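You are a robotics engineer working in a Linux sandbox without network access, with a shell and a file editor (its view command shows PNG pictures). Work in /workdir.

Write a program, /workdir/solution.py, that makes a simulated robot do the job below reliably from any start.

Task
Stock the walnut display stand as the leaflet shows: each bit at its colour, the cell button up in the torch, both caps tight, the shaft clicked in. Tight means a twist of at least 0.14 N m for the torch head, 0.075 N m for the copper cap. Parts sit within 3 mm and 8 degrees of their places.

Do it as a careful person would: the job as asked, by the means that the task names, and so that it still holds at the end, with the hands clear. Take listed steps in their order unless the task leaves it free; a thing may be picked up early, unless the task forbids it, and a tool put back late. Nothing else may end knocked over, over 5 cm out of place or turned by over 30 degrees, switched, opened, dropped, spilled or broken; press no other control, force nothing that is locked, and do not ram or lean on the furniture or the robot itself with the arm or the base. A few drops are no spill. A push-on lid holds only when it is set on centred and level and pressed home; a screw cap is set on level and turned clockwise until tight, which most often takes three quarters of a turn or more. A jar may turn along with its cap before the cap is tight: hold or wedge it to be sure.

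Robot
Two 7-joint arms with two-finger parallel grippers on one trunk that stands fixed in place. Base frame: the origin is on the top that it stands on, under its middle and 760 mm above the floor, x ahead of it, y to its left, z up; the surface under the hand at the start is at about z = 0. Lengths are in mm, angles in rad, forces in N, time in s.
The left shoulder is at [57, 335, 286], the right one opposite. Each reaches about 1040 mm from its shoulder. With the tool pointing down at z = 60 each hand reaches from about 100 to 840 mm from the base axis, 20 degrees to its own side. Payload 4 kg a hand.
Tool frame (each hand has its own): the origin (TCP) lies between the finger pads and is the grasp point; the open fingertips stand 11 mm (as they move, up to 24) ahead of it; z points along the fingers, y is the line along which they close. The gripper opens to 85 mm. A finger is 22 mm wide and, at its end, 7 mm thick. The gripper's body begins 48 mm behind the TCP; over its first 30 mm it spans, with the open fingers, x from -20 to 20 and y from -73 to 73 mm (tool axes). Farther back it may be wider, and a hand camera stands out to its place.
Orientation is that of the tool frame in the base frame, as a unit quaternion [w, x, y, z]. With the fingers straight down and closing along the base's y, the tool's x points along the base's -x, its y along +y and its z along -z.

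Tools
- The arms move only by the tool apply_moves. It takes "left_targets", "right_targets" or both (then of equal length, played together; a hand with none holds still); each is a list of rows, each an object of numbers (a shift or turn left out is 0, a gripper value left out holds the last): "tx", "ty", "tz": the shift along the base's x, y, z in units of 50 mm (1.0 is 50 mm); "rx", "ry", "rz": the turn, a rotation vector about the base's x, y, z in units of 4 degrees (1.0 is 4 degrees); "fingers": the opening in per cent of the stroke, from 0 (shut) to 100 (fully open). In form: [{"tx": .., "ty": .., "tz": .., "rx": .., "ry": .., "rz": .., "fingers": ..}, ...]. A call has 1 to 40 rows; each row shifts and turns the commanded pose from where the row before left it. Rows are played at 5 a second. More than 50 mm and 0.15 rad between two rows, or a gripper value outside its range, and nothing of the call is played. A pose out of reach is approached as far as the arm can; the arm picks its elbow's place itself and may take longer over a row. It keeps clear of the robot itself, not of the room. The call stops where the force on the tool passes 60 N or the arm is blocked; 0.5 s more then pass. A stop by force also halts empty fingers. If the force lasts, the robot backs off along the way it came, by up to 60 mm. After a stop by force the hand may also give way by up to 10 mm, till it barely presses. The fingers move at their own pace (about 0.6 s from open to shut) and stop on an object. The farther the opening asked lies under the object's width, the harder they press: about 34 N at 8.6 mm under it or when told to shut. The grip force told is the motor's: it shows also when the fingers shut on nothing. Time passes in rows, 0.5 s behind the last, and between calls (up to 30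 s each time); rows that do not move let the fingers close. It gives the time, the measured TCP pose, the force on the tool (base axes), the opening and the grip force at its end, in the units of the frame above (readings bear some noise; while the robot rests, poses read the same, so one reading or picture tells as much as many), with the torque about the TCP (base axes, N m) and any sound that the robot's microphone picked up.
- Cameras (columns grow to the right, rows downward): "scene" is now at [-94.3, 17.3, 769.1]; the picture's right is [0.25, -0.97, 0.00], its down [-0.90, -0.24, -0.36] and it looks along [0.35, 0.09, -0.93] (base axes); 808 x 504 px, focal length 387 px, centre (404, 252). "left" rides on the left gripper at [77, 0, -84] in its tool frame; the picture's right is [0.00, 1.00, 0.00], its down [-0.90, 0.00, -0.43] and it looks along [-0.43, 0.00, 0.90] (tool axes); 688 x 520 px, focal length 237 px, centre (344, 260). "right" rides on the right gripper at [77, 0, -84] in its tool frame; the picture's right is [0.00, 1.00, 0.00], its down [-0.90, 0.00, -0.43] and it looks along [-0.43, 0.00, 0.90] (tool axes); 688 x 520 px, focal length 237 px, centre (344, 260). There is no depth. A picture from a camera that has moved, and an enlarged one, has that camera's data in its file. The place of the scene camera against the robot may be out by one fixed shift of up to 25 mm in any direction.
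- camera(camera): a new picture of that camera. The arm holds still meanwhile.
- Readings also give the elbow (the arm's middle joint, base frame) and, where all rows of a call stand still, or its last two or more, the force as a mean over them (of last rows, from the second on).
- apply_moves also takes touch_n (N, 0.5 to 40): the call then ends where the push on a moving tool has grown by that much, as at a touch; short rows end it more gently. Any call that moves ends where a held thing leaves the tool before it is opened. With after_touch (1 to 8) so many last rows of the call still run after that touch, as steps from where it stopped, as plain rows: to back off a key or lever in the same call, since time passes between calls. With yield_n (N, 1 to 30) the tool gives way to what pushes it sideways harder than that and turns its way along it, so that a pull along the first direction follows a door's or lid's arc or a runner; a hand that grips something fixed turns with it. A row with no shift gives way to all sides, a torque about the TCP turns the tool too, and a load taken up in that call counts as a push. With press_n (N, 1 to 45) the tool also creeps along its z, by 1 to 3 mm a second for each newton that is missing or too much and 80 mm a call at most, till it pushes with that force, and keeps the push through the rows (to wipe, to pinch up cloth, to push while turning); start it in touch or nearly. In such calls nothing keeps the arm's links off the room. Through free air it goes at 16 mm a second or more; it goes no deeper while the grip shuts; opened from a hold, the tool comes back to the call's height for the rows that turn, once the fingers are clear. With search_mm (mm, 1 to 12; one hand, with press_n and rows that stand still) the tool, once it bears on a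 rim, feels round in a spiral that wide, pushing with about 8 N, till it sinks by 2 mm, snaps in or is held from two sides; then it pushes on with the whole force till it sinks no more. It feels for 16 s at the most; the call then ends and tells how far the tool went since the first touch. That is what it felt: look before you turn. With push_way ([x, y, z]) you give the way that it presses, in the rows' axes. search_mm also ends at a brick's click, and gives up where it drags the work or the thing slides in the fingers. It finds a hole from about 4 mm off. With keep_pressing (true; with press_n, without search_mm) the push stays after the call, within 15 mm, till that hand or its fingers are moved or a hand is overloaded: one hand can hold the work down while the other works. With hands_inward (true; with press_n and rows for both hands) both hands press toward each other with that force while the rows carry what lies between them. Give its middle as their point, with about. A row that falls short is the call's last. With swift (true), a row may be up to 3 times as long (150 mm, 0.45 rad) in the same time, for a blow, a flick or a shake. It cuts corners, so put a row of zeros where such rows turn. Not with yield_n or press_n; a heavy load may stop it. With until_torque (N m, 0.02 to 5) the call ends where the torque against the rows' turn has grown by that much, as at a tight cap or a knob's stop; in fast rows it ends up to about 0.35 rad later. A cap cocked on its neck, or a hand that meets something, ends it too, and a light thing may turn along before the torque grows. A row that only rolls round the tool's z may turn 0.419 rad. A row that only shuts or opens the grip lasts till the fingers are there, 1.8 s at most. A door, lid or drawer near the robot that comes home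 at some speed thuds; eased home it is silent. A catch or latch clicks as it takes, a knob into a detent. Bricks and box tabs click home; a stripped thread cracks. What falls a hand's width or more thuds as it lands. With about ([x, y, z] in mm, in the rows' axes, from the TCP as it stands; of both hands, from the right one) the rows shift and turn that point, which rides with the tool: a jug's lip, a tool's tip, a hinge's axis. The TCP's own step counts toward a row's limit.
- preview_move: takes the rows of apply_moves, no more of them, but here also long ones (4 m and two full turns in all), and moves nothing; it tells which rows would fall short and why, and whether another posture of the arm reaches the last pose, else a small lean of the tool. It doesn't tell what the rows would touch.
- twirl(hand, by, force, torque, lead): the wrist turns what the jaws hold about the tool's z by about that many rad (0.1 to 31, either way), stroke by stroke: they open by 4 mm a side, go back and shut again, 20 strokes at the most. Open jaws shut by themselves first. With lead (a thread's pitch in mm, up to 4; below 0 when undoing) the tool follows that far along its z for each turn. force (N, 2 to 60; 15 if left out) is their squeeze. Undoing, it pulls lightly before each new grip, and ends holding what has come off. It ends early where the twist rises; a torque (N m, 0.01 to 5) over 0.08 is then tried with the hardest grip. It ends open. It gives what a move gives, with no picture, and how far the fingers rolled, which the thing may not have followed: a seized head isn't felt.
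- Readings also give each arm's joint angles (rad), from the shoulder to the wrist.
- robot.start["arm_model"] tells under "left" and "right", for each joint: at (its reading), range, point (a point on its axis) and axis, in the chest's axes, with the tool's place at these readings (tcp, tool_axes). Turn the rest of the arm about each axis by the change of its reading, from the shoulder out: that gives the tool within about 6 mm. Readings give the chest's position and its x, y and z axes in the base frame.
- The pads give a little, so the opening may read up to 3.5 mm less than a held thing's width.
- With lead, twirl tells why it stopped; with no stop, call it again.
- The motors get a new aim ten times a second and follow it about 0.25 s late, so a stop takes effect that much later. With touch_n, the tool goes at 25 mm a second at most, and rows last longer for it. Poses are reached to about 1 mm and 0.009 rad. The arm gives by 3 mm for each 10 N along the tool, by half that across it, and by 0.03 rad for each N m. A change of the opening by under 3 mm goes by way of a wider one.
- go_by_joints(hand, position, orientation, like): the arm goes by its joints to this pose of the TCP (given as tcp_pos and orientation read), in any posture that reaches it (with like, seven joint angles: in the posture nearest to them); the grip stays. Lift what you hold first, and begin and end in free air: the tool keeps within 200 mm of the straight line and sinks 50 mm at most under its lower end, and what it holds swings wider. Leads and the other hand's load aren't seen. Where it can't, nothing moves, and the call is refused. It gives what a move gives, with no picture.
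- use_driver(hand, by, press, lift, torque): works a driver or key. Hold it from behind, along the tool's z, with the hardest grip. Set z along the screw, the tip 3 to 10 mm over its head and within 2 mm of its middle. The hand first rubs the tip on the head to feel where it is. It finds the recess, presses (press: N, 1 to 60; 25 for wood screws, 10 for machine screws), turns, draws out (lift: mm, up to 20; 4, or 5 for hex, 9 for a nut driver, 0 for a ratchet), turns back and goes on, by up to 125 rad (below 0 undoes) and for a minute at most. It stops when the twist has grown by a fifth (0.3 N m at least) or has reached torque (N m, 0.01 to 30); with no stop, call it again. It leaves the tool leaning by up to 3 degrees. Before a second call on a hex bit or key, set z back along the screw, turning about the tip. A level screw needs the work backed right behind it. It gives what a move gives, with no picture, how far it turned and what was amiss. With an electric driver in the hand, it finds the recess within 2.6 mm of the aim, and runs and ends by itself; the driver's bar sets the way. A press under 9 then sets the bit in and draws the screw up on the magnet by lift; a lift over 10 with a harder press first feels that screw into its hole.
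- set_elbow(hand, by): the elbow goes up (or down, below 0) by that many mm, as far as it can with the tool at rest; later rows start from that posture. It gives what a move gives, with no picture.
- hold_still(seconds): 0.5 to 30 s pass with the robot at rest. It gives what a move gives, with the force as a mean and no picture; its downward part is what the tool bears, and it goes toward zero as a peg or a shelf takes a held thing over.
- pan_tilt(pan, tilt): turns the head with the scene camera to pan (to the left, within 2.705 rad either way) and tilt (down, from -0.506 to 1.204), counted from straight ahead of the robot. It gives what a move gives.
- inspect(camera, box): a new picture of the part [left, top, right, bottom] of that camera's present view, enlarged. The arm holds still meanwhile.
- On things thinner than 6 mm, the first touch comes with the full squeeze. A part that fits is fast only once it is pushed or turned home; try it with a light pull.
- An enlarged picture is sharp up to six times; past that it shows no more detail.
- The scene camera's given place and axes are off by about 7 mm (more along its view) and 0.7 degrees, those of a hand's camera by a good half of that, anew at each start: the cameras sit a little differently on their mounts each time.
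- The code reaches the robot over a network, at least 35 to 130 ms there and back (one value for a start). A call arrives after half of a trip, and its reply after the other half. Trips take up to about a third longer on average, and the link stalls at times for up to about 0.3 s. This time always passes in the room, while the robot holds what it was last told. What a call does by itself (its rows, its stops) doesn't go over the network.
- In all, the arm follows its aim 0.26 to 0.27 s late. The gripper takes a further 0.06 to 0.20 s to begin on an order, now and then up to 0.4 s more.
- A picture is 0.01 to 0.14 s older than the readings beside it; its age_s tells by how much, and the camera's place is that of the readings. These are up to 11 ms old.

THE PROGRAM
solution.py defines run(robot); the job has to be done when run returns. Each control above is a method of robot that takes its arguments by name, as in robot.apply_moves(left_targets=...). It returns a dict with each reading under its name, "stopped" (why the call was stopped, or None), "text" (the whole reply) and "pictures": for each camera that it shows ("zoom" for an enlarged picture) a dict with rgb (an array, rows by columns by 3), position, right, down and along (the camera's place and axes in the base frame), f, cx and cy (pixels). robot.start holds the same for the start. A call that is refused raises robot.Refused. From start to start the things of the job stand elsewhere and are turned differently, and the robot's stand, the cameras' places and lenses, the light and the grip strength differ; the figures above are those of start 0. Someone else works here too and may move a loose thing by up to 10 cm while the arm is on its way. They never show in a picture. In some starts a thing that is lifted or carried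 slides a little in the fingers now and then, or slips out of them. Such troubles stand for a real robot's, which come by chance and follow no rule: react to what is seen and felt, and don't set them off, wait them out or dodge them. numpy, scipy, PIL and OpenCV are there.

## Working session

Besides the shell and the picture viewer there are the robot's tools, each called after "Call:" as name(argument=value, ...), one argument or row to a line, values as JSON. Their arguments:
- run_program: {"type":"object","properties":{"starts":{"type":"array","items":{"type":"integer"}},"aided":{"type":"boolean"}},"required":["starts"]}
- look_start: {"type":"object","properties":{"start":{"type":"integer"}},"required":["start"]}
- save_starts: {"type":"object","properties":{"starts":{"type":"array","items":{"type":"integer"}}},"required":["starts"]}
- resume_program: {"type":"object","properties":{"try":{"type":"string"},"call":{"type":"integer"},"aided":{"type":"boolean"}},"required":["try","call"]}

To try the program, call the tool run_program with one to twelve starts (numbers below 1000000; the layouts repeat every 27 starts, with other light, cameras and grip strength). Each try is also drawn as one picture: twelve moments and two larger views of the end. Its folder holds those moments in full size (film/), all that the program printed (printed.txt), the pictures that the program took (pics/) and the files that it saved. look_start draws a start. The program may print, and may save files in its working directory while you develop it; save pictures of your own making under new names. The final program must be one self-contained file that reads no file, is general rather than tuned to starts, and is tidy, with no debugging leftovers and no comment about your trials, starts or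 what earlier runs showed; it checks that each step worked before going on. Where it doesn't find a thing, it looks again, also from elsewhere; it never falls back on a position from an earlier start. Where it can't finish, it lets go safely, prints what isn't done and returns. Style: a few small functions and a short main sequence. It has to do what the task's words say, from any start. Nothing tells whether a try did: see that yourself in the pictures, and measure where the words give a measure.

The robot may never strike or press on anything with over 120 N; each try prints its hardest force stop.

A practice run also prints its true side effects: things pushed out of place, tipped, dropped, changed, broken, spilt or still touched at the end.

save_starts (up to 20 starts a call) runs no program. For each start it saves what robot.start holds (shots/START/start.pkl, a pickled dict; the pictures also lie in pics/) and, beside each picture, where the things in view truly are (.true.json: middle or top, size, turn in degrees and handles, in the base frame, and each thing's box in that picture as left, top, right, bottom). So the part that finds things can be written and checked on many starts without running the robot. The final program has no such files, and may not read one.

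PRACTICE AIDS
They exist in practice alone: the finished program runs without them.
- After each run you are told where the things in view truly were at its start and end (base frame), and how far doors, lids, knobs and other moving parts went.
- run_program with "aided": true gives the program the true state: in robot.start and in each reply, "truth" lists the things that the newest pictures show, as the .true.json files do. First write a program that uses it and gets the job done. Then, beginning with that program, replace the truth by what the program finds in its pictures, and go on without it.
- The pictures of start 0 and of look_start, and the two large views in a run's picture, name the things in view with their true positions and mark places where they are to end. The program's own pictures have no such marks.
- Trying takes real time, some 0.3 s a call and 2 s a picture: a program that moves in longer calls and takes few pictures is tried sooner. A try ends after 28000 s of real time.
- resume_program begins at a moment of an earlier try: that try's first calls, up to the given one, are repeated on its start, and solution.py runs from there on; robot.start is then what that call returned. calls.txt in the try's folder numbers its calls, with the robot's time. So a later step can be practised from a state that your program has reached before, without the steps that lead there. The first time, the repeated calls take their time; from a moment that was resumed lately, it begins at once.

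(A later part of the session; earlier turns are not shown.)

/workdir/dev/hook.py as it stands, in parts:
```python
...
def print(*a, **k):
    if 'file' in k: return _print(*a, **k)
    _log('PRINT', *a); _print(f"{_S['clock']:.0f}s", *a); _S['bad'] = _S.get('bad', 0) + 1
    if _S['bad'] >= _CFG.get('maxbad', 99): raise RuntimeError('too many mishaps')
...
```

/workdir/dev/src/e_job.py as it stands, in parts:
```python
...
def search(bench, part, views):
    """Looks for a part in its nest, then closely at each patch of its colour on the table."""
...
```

View /workdir/runs/017_start47/film.png

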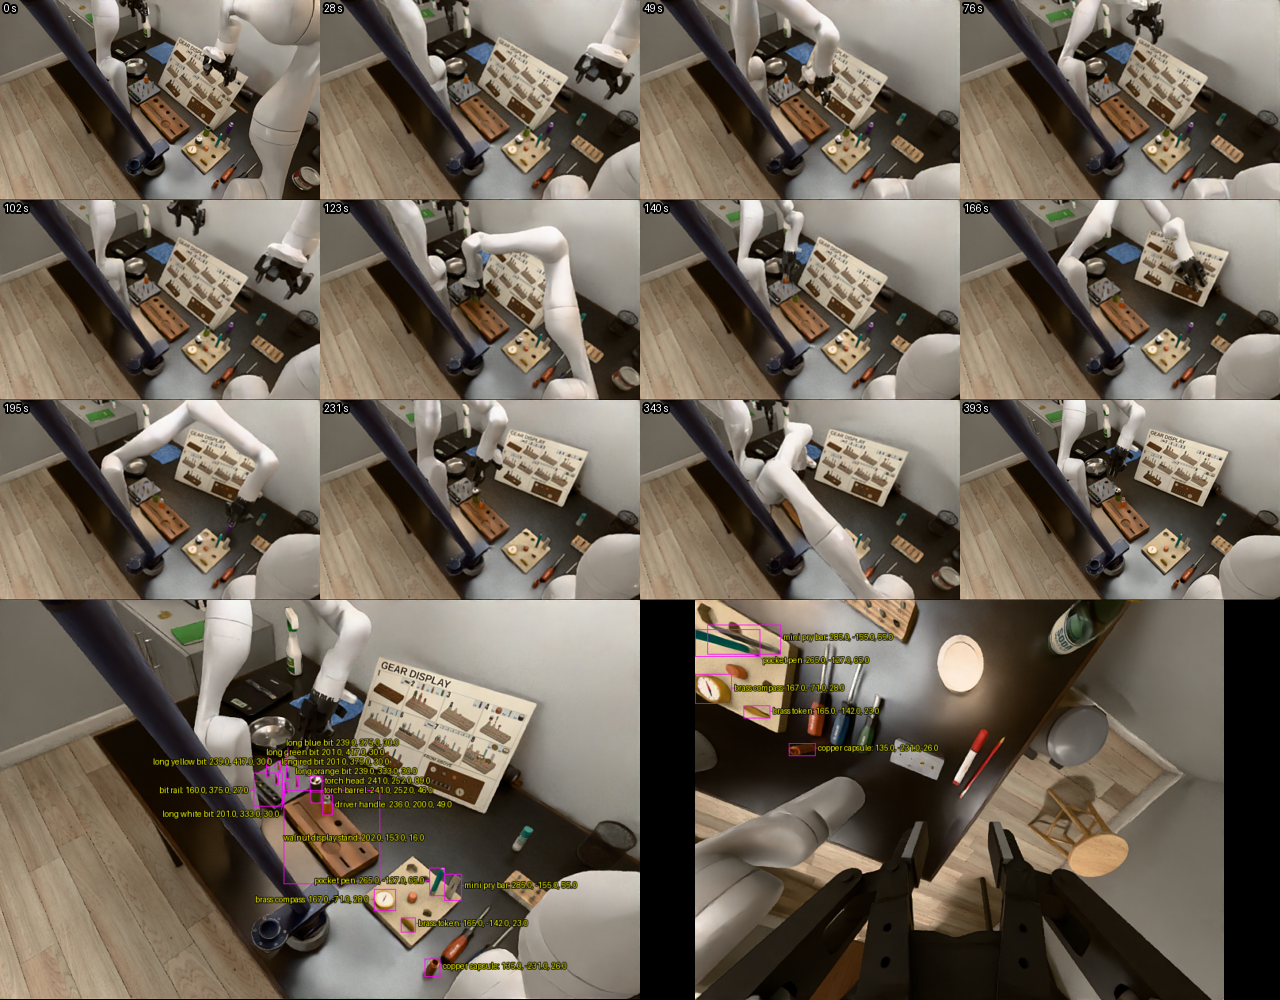

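```bash
cd /workdir/dev; f(){ ./lg 017_start$1 $2 $3 | grep "$4" | sed -E 's/^\[ ?([0-9]+) [0-9.]+\]/\1/; s/copper |driver |torch //; s/ t0.0//' | cut -c1-${5:-90}; }; for s in 47 33 43 48 30; do echo S$s; f $s 20 46 "find_board leaf\|fit_loose" | tr '\n' ';'; echo; done; echo; f 33 50 145 "refit\|fit_loose\|best_plan" | head -8; f 31 150 200 "support\|slide beige" | head -4;  f 47 255 999 . ; W=200 ./lg 017_start47 135 178 | grep -v "support\|best" | tail -12
```

```text
S47
36 find_board leaflet 0.20 (132.7,307.9,0.0 y-92.3);37 fit_loose capsule [0.33 0.68] (553.5,-57.4,8.5 y131.5 t90.0);38 fit_loose cell [0.63 0.68] (387.8,-109.9,0.0 y7.8);
S33

S43
34 find_board leaflet 0.39 (330.1,76.3,0.0 y-90.2);35 fit_loose handle [0.4 0.58] (131.4,-360.2,0.0 y-4.4);36 fit_loose capsule [0.44 0.57] (549.5,-190.9,8.5 y-47.4 t90.0);37 fit_loose cell [0.72 0.68] (442.6,-214.5,0.0 y1.1);
S48
34 find_board leaflet 0.61 (330.0,50.4,0.0 y-90.0);35 fit_loose handle [0.32 0.64] (134.4,-267.6,10.5 y54.4 t90.0);36 fit_loose capsule [0.3 0.12] (221.9,-327.3,8.5 y-131.9 t90.0);37 fit_loose capsule [0.41 0.02] (357.8,305.7,8.5 y-156.3 t90.0);38 fit_loose capsule [0.32 0.3 ] (427.4,-520.4,8.5 y0.4 t90.0);39 fit_loose cell [0.62 0.64] (452.8,-195.4,0.0 y-2.8);
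S30
35 find_board leaflet 0.64 (380.4,-50.6,0.0 y-90.0);36 fit_loose barrel [0.58 0.77] (307.6,-57.8,0.0 y12.7);37 fit_loose handle [0.32 0.62] (185.6,-385.7,0.0 y11.0);38 fit_loose capsule [0.22 0.02] (423.4,-591.0,8.5 y36.2 t90.0);39 fit_loose capsule [0.19 0.1 ] (346.1,177.9,8.5 y-113.9 t90.0);40 fit_loose capsule [0.34 0.27] (343.9,223.0,8.5 y-174.4 t90.0);41 fit_loose cell [0.65 0.66] (408.2,-303.7,0.0 y1.2);

53 fit_loose barrel [0.21 0.49] (391.6,-158.4,12.0 y156.3 t90.0)
54 fit_loose barrel [0.59 0.74] (400.4,-178.6,0.0 y-28.2)
55 fit_loose handle [0.33 0.59] (184.2,-206.0,10.5 y-159.1 t90.0)
56 fit_loose capsule [0.32 0.26] (486.5,-476.8,0.0 y10.2)
57 fit_loose cell [0.62 0.68] (433.4,-137.0,0.0 y-0.6)
57 best_plan barrel right pick(400.4,-178.6,57.0 y31.8) put(304.7,175.0,67.0 y20.7 t0.0) s
64 refit barrel 0.65 (400.2,-178.0,0.0 y-27.7)
77 best_plan None
153 slide beige tray 0.57 (273.1,-305.3,0.0 y-90.0)
153 support ['head'] 0.23
162 slide beige tray 0.59 (273.2,-305.1,0.0 y-90.0)
162 support ['head'] 0.06
<run_path>.Mishap: the stand is not where it was
During handling of the above exception,another exception occurred:
RuntimeError: too many mishaps
[174 385.7] l 3 [291.1,345.8,86.7] F [0.3,0.2,0.2] o 12.2 j7 -0.6 
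[175 388.1] l 8 {'touch_n': 5} [291.2,345.7,69.8] F [-0.7,0.6,-0.3] o 12.2 j7 -0.6 @ 8: TOUCH
[176 389.3] l 3 {'touch_n': 22} [291.9,345.2,68.6] F [-0.6,0.4,18.2] o 12.2 j7 -0.6 
[176 389.3] insert extension shaft True off [ 0.61 -0.01 -1.04] depth 14.0
[177 391.1] l 1 [291.9,345.0,68.8] F [-1.1,0.2,0.4] o 20.9 j7 -0.6 
[178 392.7] l 5 [290.9,347.0,132.3] F [0.4,0.6,0.1] o 20.9 j7 -0.5 
[178 392.7] PRINT extension shaft: the stand is not where it was
[178 392.7] Traceback (most recent call last):
<run_path>.Mishap: the stand is not where it was
During handling of the above exception,another exception occurred:
RuntimeError: too many mishaps
[178 392.7] real 677 cpu 28
```

```bash
cd /workdir/dev; cat > st.py <<'E'
import re,sys,glob,collections,numpy as np
np.set_printoptions(suppress=True,linewidth=200,precision=2)
sup=collections.defaultdict(list); off=collections.defaultdict(list); pecks=collections.Counter()
for f in sorted(glob.glob(f'../runs/{sys.argv[1]}_*/log.txt')):
    s=f.split('start')[1].split('/')[0]; n=0; last='pre'
    for l in open(f):
        k=l[1:4]
        if m:=re.search(r'fit_load ([a-z ]+) ([\d.]+) moved \[(.*?)\] \[(.*?)\]',l):
            n+=1; d=np.array(m[3].split(),float); nm='bit' if m[1].endswith('bit') else m[1]
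            if n==1: sup[nm,'held'].append(float(m[2])); first=(m[2],d,np.array(m[4].split(),float))
        if m:=re.search(r'insert ([a-z ]+) (\w+) off \[(.*?)\]',l):
            d=np.array(m[3].split(),float); nm='bit' if m[1].endswith('bit') else m[1]; off[nm].append(d[2]); pecks[n]+=1; last='post'
            if n>2 or m[2]!='True' or np.abs(first[1]).max()>1.2 or (abs(d[2])>1.8 and nm!='cell'): print(s,k,m[1],m[2],'n',n,*first,'off',d)
            n=0
        if '=====' in l or 'best_plan' in l: last='pre'
        if m:=re.search(r"support \['([a-z ]+)'\] ([\d.]+)",l): sup['bit' if m[1].endswith('bit') else m[1],last].append(float(m[2]))
print(pecks)
for k in off: print(k.ljust(15),'off',np.median(off[k]).round(1),*[f'{w} {np.percentile(sup[k,w],[0,15,50,100])}' for w in('pre','held','post')])
E
python3 st.py 017
```

```text
29  72 driver handle True n 2 0.63 [ 0.32  0.07 -2.3 ] [ 0.23  0.04 -0.  ] off [-0.33 -0.45  1.73]
29 109 cell True n 1 0.65 [-0.36 -0.96 -2.81] [ 0.48  0.57 -0.25] off [ 0.3   0.49 -0.98]
29 130 copper cap True n 3 0.41 [-0.68 -0.16  0.03] [ 0.01 -0.1  -0.  ] off [-0.2  -0.01  1.08]
30 103 driver handle False n 1 0.60 [ 0.17 -0.39  0.19] [ 0.    0.11 -0.34] off [ 1.32 -0.26 13.15]
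30 108 driver handle False n 1 0.66 [ 0.39 -0.   -1.48] [0.   1.03 0.07] off [-1.51  1.29 12.44]
30 113 driver handle True n 1 0.63 [ 0.36  0.03 -1.27] [0.   0.71 0.1 ] off [ 0.2  -0.53 -0.48]
30 127 driver handle False n 1 0.62 [ 0.1  -0.19 -0.17] [ 0.    0.17 -0.04] off [ 0.71 -0.46 12.68]
30 132 driver handle False n 1 0.61 [ 0.38 -0.06 -1.11] [0.   0.73 0.  ] off [-0.3   0.98 13.19]
31  72 driver handle True n 1 0.57 [-0.06 -0.59 -2.35] [ 0.68  0.76 -0.36] off [-0.22  0.03  2.24]
31 138 copper cap True n 7 0.52 [-0.5  -0.03  0.26] [-0.01 -0.08  0.01] off [-4.01 -0.39  0.94]
32  73 driver handle True n 1 0.58 [-0.21 -0.03 -2.03] [-0.08 -0.38  0.  ] off [-0.16  0.5   2.06]
32 156 torch head True n 5 0.38 [-0.01  0.02  0.23] [-0.03  0.15  0.01] off [-0.4  -0.14  0.18]
32 347 white bit True n 3 0.46 [-0.04 -0.02 -0.02] [-0.01  0.02 -0.  ] off [ 0.14  0.82 -0.41]
35 108 cell True n 2 0.62 [-0.29 -0.35 -2.92] [0.62 0.03 0.  ] off [1.88 1.16 1.13]
35 138 copper cap True n 6 0.41 [-0.65  0.22  0.11] [-0.06 -0.07  0.01] off [0.39 1.11 0.07]
35 191 extension shaft True n 1 0.59 [-0.87 -0.25 -1.76] [ 0.01 -0.18 -0.  ] off [ 1.07 -0.69  1.42]
35 351 white bit True n 3 0.44 [-0.22 -0.21 -0.09] [ 0.13  0.01 -0.03] off [-0.7   0.52 -0.37]
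37 165 torch head True n 1 0.55 [-0.57  0.39  2.45] [-0.11  0.11  0.03] off [-0.25  0.55 -1.44]
37 191 pen True n 1 0.59 [0.54 0.23 0.03] [-0.02  0.28  0.  ] off [0.33 0.18 3.31]
43  89 driver handle True n 1 0.22 [0.12 0.12 5.81] [ 0.06  0.08 -0.  ] off [-0.66  0.49 -3.27]
47  70 driver handle True n 1 0.53 [-1.67  0.35 -2.14] [-0.25 -0.22  0.14] off [ 0.7  -0.19  2.71]
49 136 copper cap True n 5 0.46 [-0.6  -0.1   0.25] [ 0.03 -0.   -0.02] off [0.31 0.2  0.73]
Counter({1: 115, 2: 17, 3: 3, 5: 2, 7: 1, 6: 1})
torch barrel    off 0.1 pre [0.49 0.53 0.6  0.65] held [0.45 0.49 0.53 0.58] post [0.26 0.4  0.46 0.6 ]
driver handle   off 1.7 pre [0.34 0.39 0.57 0.71] held [0.22 0.47 0.6  0.67] post [0.18 0.24 0.41 0.54]
copper capsule  off 0.3 pre [0.31 0.34 0.42 0.63] held [0.41 0.43 0.46 0.55] post [0.26 0.34 0.38 0.5 ]
cell            off -2.7 pre [0.55 0.59 0.7  0.75] held [0.45 0.48 0.56 0.67] post [0. 0. 0. 0.]
copper cap      off 0.8 pre [0.33 0.37 0.5  0.53] held [0.34 0.39 0.41 0.56] post [0.22 0.24 0.3  0.49]
torch head      off 0.2 pre [0.02 0.06 0.49 0.6 ] held [0.38 0.39 0.46 0.65] post [0.08 0.2  0.41 0.74]
extension shaft off -0.4 pre [0.33 0.38 0.43 0.5 ] held [0.35 0.45 0.51 0.59] post [0.25 0.34 0.44 0.48]
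pen             off 0.3 pre [0.63 0.65 0.67 0.71] held [0.53 0.56 0.6  0.67] post [0.39 0.42 0.6  0.71]
pry bar         off 0.0 pre [0.47 0.49 0.58 0.68] held [0.36 0.4  0.5  0.64] post [0.36 0.39 0.56 0.6 ]
bit rail        off 0.3 pre [0.54 0.57 0.64 0.68] held [0.39 0.45 0.61 0.69] post [0.36 0.38 0.42 0.5 ]
bit             off -0.0 pre [0.35 0.44 0.49 0.61] held [0.3  0.37 0.46 0.68] post [0.09 0.26 0.41 0.66]
compass         off 0.2 pre [0.56 0.57 0.58 0.62] held [0.45 0.48 0.53 0.64] post [0.26 0.27 0.36 0.44]
token           off -0.2 pre [0.6  0.64 0.68 0.74] held [0.4  0.44 0.46 0.59] post [0.26 0.29 0.51 0.61]
```

```bash
cd /workdir; ls; ls dev dev/src; wc -l dev/src/*; cat dev/build.sh
```

```text
__pycache__
dev
pics
runs
shots
solution.py
start0
dev:
a.py
ba0.py
ba1.py
bak
base0.py
build.sh
cal0.pkl
cal0.py
fitmodel.py
hook.py
lg
main.py
mont.py
rec.py
src
st.py
t1.py
t1b.py
t2.py
t3.py
t4.py
t5.py
tools.py
truth.pkl
x_peck.py

dev/src:
a_model.py
b_vision.py
c_motion.py
d_plan.py
e_job.py
  355 dev/src/a_model.py
  381 dev/src/b_vision.py
  184 dev/src/c_motion.py
  131 dev/src/d_plan.py
  360 dev/src/e_job.py
 1411 total
#!/bin/bash
# usage: build.sh [clean | python dict]
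cd /workdir/dev; cat src/[a-z]_*.py > main.py
if [ "$1" = clean ]; then cp main.py ../solution.py; else (cat main.py; sed "s|^#CFG|_CFG = ${1:-{\}}|" hook.py) > ../solution.py; fi
python3 -m py_compile ../solution.py && wc -l main.py
```

```bash
cd /workdir/dev; cat src/a_model.py
```

```text
"""Stocks the walnut display stand in the order that its leaflet shows.

Lengths are in mm. A pose is a 4 x 4 matrix, in the base frame unless said otherwise.
Things are found by fitting models of their edges to the hand cameras' pictures.
"""
import functools
import itertools
from dataclasses import dataclass, field

import cv2
import numpy as np
from scipy.fft import fft2, ifft2
from scipy.ndimage import gaussian_filter
from scipy.optimize import least_squares, linear_sum_assignment
from scipy.spatial.transform import Rotation

DEG = np.pi / 180
GAP = 9                 # the fingers open this much wider than a part
CLUTTER_HEIGHT = 110    # unknown things on the table are taken to be lower than this
inv = np.linalg.inv
norm = np.linalg.norm


class Mishap(Exception):
    """A step did not work out."""


# ---------------------------------------------------------------- geometry

def rigid(shift=(0, 0, 0), turn=(0, 0, 0)):
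    """The pose with this origin and this rotation vector."""
    matrix = np.eye(4)
    matrix[:3, :3] = cv2.Rodrigues(np.array(turn, float))[0]
    matrix[:3, 3] = shift
    return matrix


def pose(x=0, y=0, z=0, yaw=0, pitch=0):
    """The pose at x, y, z, turned about z and then about its own y by so many degrees."""
    return rigid((x, y, z), (0, 0, yaw * DEG)) @ rigid(turn=(0, pitch * DEG, 0))


def turn_of(matrix):
    return Rotation.from_matrix(matrix[:3, :3]).as_rotvec()


def apply(matrix, points):
    return np.asarray(points, float) @ matrix[:3, :3].T + matrix[:3, 3]


def raised(matrix, by):
    return pose(z=by) @ matrix


def blend(start, end, share):
    """The pose that lies a share of the way from one pose to another."""
    between = rigid(turn=share * turn_of(end @ inv(start))) @ start
    between[:3, 3] = start[:3, 3] + share * (end - start)[:3, 3]
    return between


def unit(vectors):
    return vectors / np.maximum(norm(vectors, axis=-1, keepdims=True), 1e-9)


def ring(radius, corners=24):
    angles = np.arange(corners) * 2 * np.pi / corners
    return radius * np.c_[np.cos(angles), np.sin(angles)]


def hexagon(flats):
    return ring(flats / np.sqrt(3), 6)


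def oblong(length, width):
    return np.array([[1, -1], [1, 1], [-1, 1], [-1, -1]]) * [length / 2, width / 2]


def level(outline, z, x=0, y=0):
    return np.c_[outline + [x, y], np.full(len(outline), z)]


def prism(outline, low, high, top=None):
    """Corners of the convex solid from an outline up to the same or another one."""
    return np.vstack([level(outline, low), level(outline if top is None else top, high)])


# ---------------------------------------------------------------- the things of the job

@dataclass(eq=False)
class Thing:
    """A rigid body; it rides on its parent, or on the table if it has none."""
    name: str
    solids: list = field(default_factory=list)   # convex pieces
    lines: list = field(default_factory=list)    # closed lines on its upper side
    holes: list = field(default_factory=list)    # the same, and darker inside than outside
    parent: object = None
    local: np.ndarray = None                     # pose on the parent; None while unknown

    @property
    def pose(self):
        return self.local if self.parent is None else self.parent.pose @ self.local

    def put(self, parent, where):
        self.parent, self.local = parent, where if parent is None else inv(parent.pose) @ where


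@dataclass(eq=False)
class Part(Thing):
    """A thing to be stocked. It stands on its origin, with z up."""
    tray: Thing = None
    nest: tuple = ()          # its place in the tray
    holder: Thing = None
    seat: tuple = ()          # its place on the holder
    depth: float = 0          # how far it is put into the holder
    drop: float = 0           # how much farther it slides in when let go
    width: float = 0          # between the pads
    faces: int = 24           # ways round in which it can be gripped
    turns: int = 24           # ways round in which it may sit
    holds: tuple = ()         # heights on it where the fingertips may end, best first
    offsets: tuple = (0,)     # places along its x where it may be gripped
    colour: tuple = None      # of its first solid: hue and leeway in degrees, least saturation
    force: float = 10         # with which it is pressed home
    torque: float = 0         # with which it is screwed tight

    @property
    def place(self):
        return self.holder.pose @ pose(*self.seat)

    @property
    def length(self):
        return max(solid[:, 2].max() for solid in self.solids)

    @property
    def middle(self):
        return apply(self.pose, [0, 0, self.length / 2])


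@dataclass(eq=False)
class Lens(Thing):
    """A hand's camera, with its true pose in the tool frame.

    The pose that comes with a picture is steady but biased; the tool's reading is true but noisy.
    """
    gains: np.ndarray = 1.0                      # what makes white look white
    biases: list = field(default_factory=list)
    unbias: np.ndarray = None

    def compare(self, reported, tool):
        eye = tool @ LENS
        self.biases.append([*(reported - eye)[:3, 3], *turn_of(reported @ inv(eye))])
        self.unbias = rigid(*-np.mean(self.biases, axis=0).reshape(2, 3))

    def tool_at(self, reported):
        eye = self.unbias @ reported
        eye[:3, 3] = reported[:3, 3] + self.unbias[:3, 3]
        return eye @ inv(LENS)


def board(name, length, width, height, holes):
    lines = [level(oblong(length, width), height)]
    return Thing(name, [prism(oblong(length, width), 0, height)], lines,
                 [level(outline, height - 0.4, x, y) for outline, x, y in holes])


def make_leaflet():
    """A sheet that leans back from its foot; steps stand in for its bulk."""
    steps = [prism(oblong(450, 230 - y) + [0, 115 + y / 2], 0, 1.8 * (y + 19))
             for y in range(0, 152, 19)]
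    sheet = apply(rigid(turn=(61 * DEG, 0, 0)), level(oblong(420, 297), 0, 0, 148.5))
    return Thing("leaflet", steps, holes=[sheet[::-1]])


BIT_NESTS = [(x, y) for y in (-22, 16) for x in (-42, 0, 42)]
RAIL_HOLES = [(21 * k - 52.5, 2.5) for k in range(6)]


def make_boards():
    stand = board("stand", 260, 116, 32, [
        (hexagon(25.6), -102, 28), (hexagon(22.6), -50, 28), (hexagon(18.6), 0, 28),
        (ring(6.15), 48, 28), (oblong(17.6, 7.5), 100, 28), (oblong(131.8, 21.8), -54, -27),
        (ring(23), 48, -27), (oblong(34.4, 5.7), 103, -27)])
    beige = board("beige tray", 144, 168, 19, [
        (hexagon(25.4), -50, 56), (ring(9.8), -10, 58), (ring(6.2), 22, 42),
        (oblong(17.4, 7.4), 50, 62), (hexagon(18.3), 46, -4)])
    grey = board("grey tray", 144, 168, 19, [
        (hexagon(22.4), -32, 60), (ring(4.5), 30, 60),
        *[(ring(4.5), x, y) for x, y in BIT_NESTS]])
    return stand, beige, grey


def make_parts(stand, beige, grey):
    """The parts, in the leaflet's order."""
    barrel = Part("torch barrel", [prism(hexagon(24), 0, 63), prism(ring(11.4), 63, 71)],
                  holes=[level(ring(10), 71)],
                  tray=beige, nest=(-50, 56, 5), holder=stand, seat=(-102, 28, 10), depth=22,
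                  width=24, faces=6, turns=6, holds=(33, 42), colour=(82, 26, 0.28))
    handle = Part("driver handle", [prism(hexagon(21), 0, 56), prism(ring(9.5), 56, 62, ring(7)),
                                    prism(ring(7), 62, 77)],
                  holes=[level(ring(3.9), 77)],
                  tray=grey, nest=(-32, 60, 5), holder=stand, seat=(-50, 28, 10), depth=22,
                  width=21, faces=6, turns=6, holds=(29, 25, 36), colour=(25, 15, 0.42))
    capsule = Part("copper capsule", [prism(hexagon(17), 0, 44), prism(ring(6.3), 44, 51)],
                   holes=[level(ring(4.8), 51)],
                   tray=beige, nest=(46, -4, 5), holder=stand, seat=(0, 28, 10), depth=22,
                   width=17, faces=6, turns=6, holds=(25, 29), colour=(20, 15, 0.4))
    cell = Part("cell", [prism(ring(9), 0, 49), prism(ring(9), 49, 57), prism(ring(9), 57, 63.5)],
                [level(ring(5.5), 63.6)],
                tray=beige, nest=(-10, 58, 5), holder=barrel, seat=(0, 0, 5.5), depth=45, drop=20.5,
                width=18, holds=(47,), colour=(272, 30, 0.2))
    cap = Part("copper cap", [prism(ring(10), 0, 14), prism(ring(10), 14, 18, ring(7.2))],
               tray=beige, nest=(2, -4, 19), holder=capsule, seat=(0, 0, 48.3), depth=2.7,
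               width=20, holds=(3,), colour=(18, 15, 0.35), torque=0.12)
    head = Part("torch head", [prism(ring(15), 0, 30)], [level(ring(12), 30)],
                tray=beige, nest=(-46, 0, 19), holder=barrel, seat=(0, 0, 68.4), depth=2.6,
                width=30, holds=(7, 13), torque=0.21)
    shaft = Part("extension shaft", [prism(ring(6), 36, 62), prism(hexagon(6.35), 0.6, 36)],
                 tray=grey, nest=(30, 60, 5), holder=handle, seat=(0, 0, 63.5), depth=13.5,
                 width=12, turns=6, holds=(38, 44), force=22)
    pen = Part("pen", [prism(ring(5.5), 2, 111), prism(ring(3), 111, 119)],
               tray=beige, nest=(22, 42, 5), holder=stand, seat=(48, 28, 10), depth=22,
               width=11, holds=(66, 80), colour=(182, 25, 0.25))
    bar = Part("pry bar", [prism(oblong(16, 6), 2, 80), prism(oblong(16, 6), 80, 100, oblong(16, 1))],
               tray=beige, nest=(50, 62, 5), holder=stand, seat=(100, 28, 10), depth=22,
               width=6, faces=2, turns=1, holds=(46, 60))
    rail = Part("bit rail", [prism(oblong(130, 20), 0, 16)],
                [level(ring(3), 16, x, -6) for x, _ in RAIL_HOLES],
                [level(ring(4.2), 16, x, y) for x, y in RAIL_HOLES],
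                tray=grey, nest=(0, -63, 19), holder=stand, seat=(-54, -27, 26), depth=6,
                width=20, faces=2, turns=1, holds=(10,), offsets=(0, -21, 30, 40, 48))
    bit = [prism(hexagon(6.35), 20.5, 35), prism(hexagon(6.35), 0.7, 20.5), prism(ring(3), 35, 50, ring(2))]
    bits = [Part(f"{name} bit", bit, tray=grey, nest=(*nest, 5), holder=rail, seat=(*hole, 3), depth=13,
                 width=6.35, faces=6, holds=(19, 25))
            for name, nest, hole in zip(("red", "orange", "yellow", "green", "blue", "white"),
                                        BIT_NESTS, RAIL_HOLES)]
    compass = Part("compass", [prism(ring(22), 0.7, 17)], [level(ring(18.3), 17)],
                   tray=beige, nest=(-34, -56, 19), holder=stand, seat=(48, -27, 26), depth=6,
                   width=44, turns=1, holds=(10,))
    disc = apply(rigid((0, 0, 18), (90 * DEG, 0, 0)), prism(ring(17.5), -2, 2))
    token = Part("token", [disc],
                 tray=beige, nest=(37, -58, 5), holder=stand, seat=(103, -27, 22), depth=10,
                 width=4, faces=2, turns=1, holds=(24, 27), colour=(42, 15, 0.42))
    return [barrel, handle, capsule, cell, cap, head, shaft, pen, bar, rail, *bits, compass, token]


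# ---------------------------------------------------------------- the robot's body

DOWN = np.diag([-1.0, 1, -1, 1])
LENS = pose(77, 0, -84, pitch=-25.6) @ pose(yaw=90)
JOINT_LIMITS = np.array([3.05, 2.2, 3.05, 2.53, 3.05, 2.04, 3.05])
SHOULDER, UPPER_ARM, FOREARM, WRIST = np.array([57, 335, 286]), 420.8, 314.3, 309.5
TRUNK = [prism(oblong(110, 90) + [-60, 0], 0, 900),
         prism(ring(52) + [57, 333], 0, 340), prism(ring(52) + [57, -333], 0, 340)]


def fingertip(opening):
    """How far the fingers reach beyond the TCP."""
    return 24.5 - 13.5 * (max(opening, 0) / 85) ** 2.6


@functools.lru_cache(None)
def hand_solids(opening):
    """The hand as eight-cornered pieces in the tool frame, each with its grain."""
    def slab(x0, x1, y0, y1, z):
        return np.array([[[x, y, z] for y in (y0, y1)] for x in (x0, x1)], float)

    tip, pad, knuckle = fingertip(opening), opening / 2, 61.5 + min(opening, 60) / 9
    finger = [slab(-11, 11, pad, pad + 7.2, tip), slab(-11, 11, pad, pad + 7.2, tip - 6),
              slab(-11, 11, pad, pad + 13, tip - 7), slab(-11, 11, pad, pad + 13, tip - 38),
              slab(-14, 14, pad + 3, pad + 30, tip - 46), slab(-14, 14, 15, knuckle, -62),
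              slab(-14, 14, 15, knuckle, -88)]
    pieces = [(np.array(finger[k:k + 2]) * [1, side, 1], 4 if k < 3 else 7)
              for k in range(len(finger) - 1) for side in (1, -1)]
    for *outline, front, back, grain in [
            (-20, 20, -42, 42, -48, -100, 8), (-38, 38, -38, 38, -100, -170, 9),
            (-54, -30, -16, 16, -82, -120, 8), (40, 102, -14, 14, -82, -116, 8),
            (35, 80, -46, 46, -140, -170, 14), (-48, 48, -48, 48, -170, -360, 24)]:
        pieces.append((np.array([slab(*outline, front), slab(*outline, back)]), grain))
    return pieces


@functools.lru_cache(None)
def hand_points(opening):
    """Points all over the hand's surface, in the tool frame."""
    points = []
    for corners, grain in hand_solids(opening):
        counts = [2 + int(norm(np.diff(corners, axis=k), axis=-1).max() / grain) for k in range(3)]
        shares = [np.linspace([1, 0], [0, 1], count) for count in counts]
        inside = np.zeros(counts, bool)
        inside[1:-1, 1:-1, 1:-1] = True
        points.append(np.einsum("ai,bj,ck,ijkx->abcx", *shares, corners)[~inside])
    return np.vstack(points)


def elbow_for(sign, tool, swivel=0.35):
    """Where the elbow of the left (sign 1) or right arm usually is: up and a little outward."""
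    shoulder = SHOULDER * [1, sign, 1]
    reach = apply(tool, [0, 0, -WRIST]) - shoulder
    along = unit(reach)
    ahead = (UPPER_ARM ** 2 - FOREARM ** 2 + reach @ reach) / (2 * norm(reach))
    up = unit([0, 0, 1] - along[2] * along)
    outward = np.cos(swivel) * up + sign * np.sin(swivel) * np.cross(up, along)
    return shoulder + ahead * along + np.sqrt(max(UPPER_ARM ** 2 - ahead ** 2, 0)) * outward


def posture(sign, tool):
    """The arm's usual joint angles for a pose of the tool."""
    shoulder, elbow, wrist = SHOULDER * [1, sign, 1], elbow_for(sign, tool), apply(tool, [0, 0, -WRIST])
    frame, angles = np.eye(3), []
    for link in (elbow - shoulder, wrist - elbow, tool[:3, 2]):
        x, y, z = frame.T @ link
        angles += [np.arctan2(y, x), np.arctan2(np.hypot(x, y), z)]
        frame = frame @ pose(yaw=angles[-2] / DEG, pitch=angles[-1] / DEG)[:3, :3]
    x, y, _ = frame.T @ tool[:3, 0]
    return np.array([*angles, np.arctan2(-y, -x)]) * [-sign, 1, sign, 1, sign, 1, sign]


def slack(sign, tool):
    """How many rad the arm is from a joint's limit or from a stretched elbow or wrist."""
    angles = posture(sign, tool)
    return min((JOINT_LIMITS - np.abs(angles)).min(), angles[3] - 0.3, angles[5] - 0.2)


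def footprints(solids):
    """Each solid as an upright block: centre, heading, half sizes, corner radius and top."""
    blocks = []
    for solid in solids:
        outline = cv2.convexHull(solid[:, :2].astype(np.float32))
        centre, size, heading = cv2.minAreaRect(outline)
        radius = min(size) / 2 if cv2.contourArea(outline) < 0.85 * np.prod(size) else 0
        blocks.append([*centre, heading * DEG, *(np.array(size) / 2 - radius), radius, solid[:, 2].max()])
    return np.array(blocks)


def distances(points, block):
    """How far points are beside a block and above it."""
    x, y, heading, half_x, half_y, radius, top = block
    dx, dy, dz = (points - [x, y, top]).T
    u = np.abs(dx * np.cos(heading) + dy * np.sin(heading)) - half_x
    v = np.abs(dy * np.cos(heading) - dx * np.sin(heading)) - half_y
    return np.maximum(np.hypot(np.maximum(u, 0), np.maximum(v, 0)) - radius, 0), np.maximum(dz, 0)


def crowding(tool, opening, blocks, horizon=8):
    """0 if the hand has room in a pose, more as it gets tight, and infinite if it would touch."""
    points = apply(tool, hand_points(round(opening)))
    low, high = points.min(0), points.max(0)
    extents = np.hypot(blocks[:, 3:4], blocks[:, 4:5]) + blocks[:, 5:6] + horizon
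    near = np.all((low[:2] - extents < blocks[:, :2]) & (blocks[:, :2] < high[:2] + extents), axis=1)
    gaps = [low[2]]
    for block in blocks[near & (blocks[:, -1] + horizon > low[2])]:
        gaps.append(np.hypot(*distances(points[points[:, 2] < block[-1] + horizon], block)).min())
    return np.inf if min(gaps) < 1.2 else np.sum(np.maximum(horizon - np.array(gaps), 0) ** 2) / 16
```

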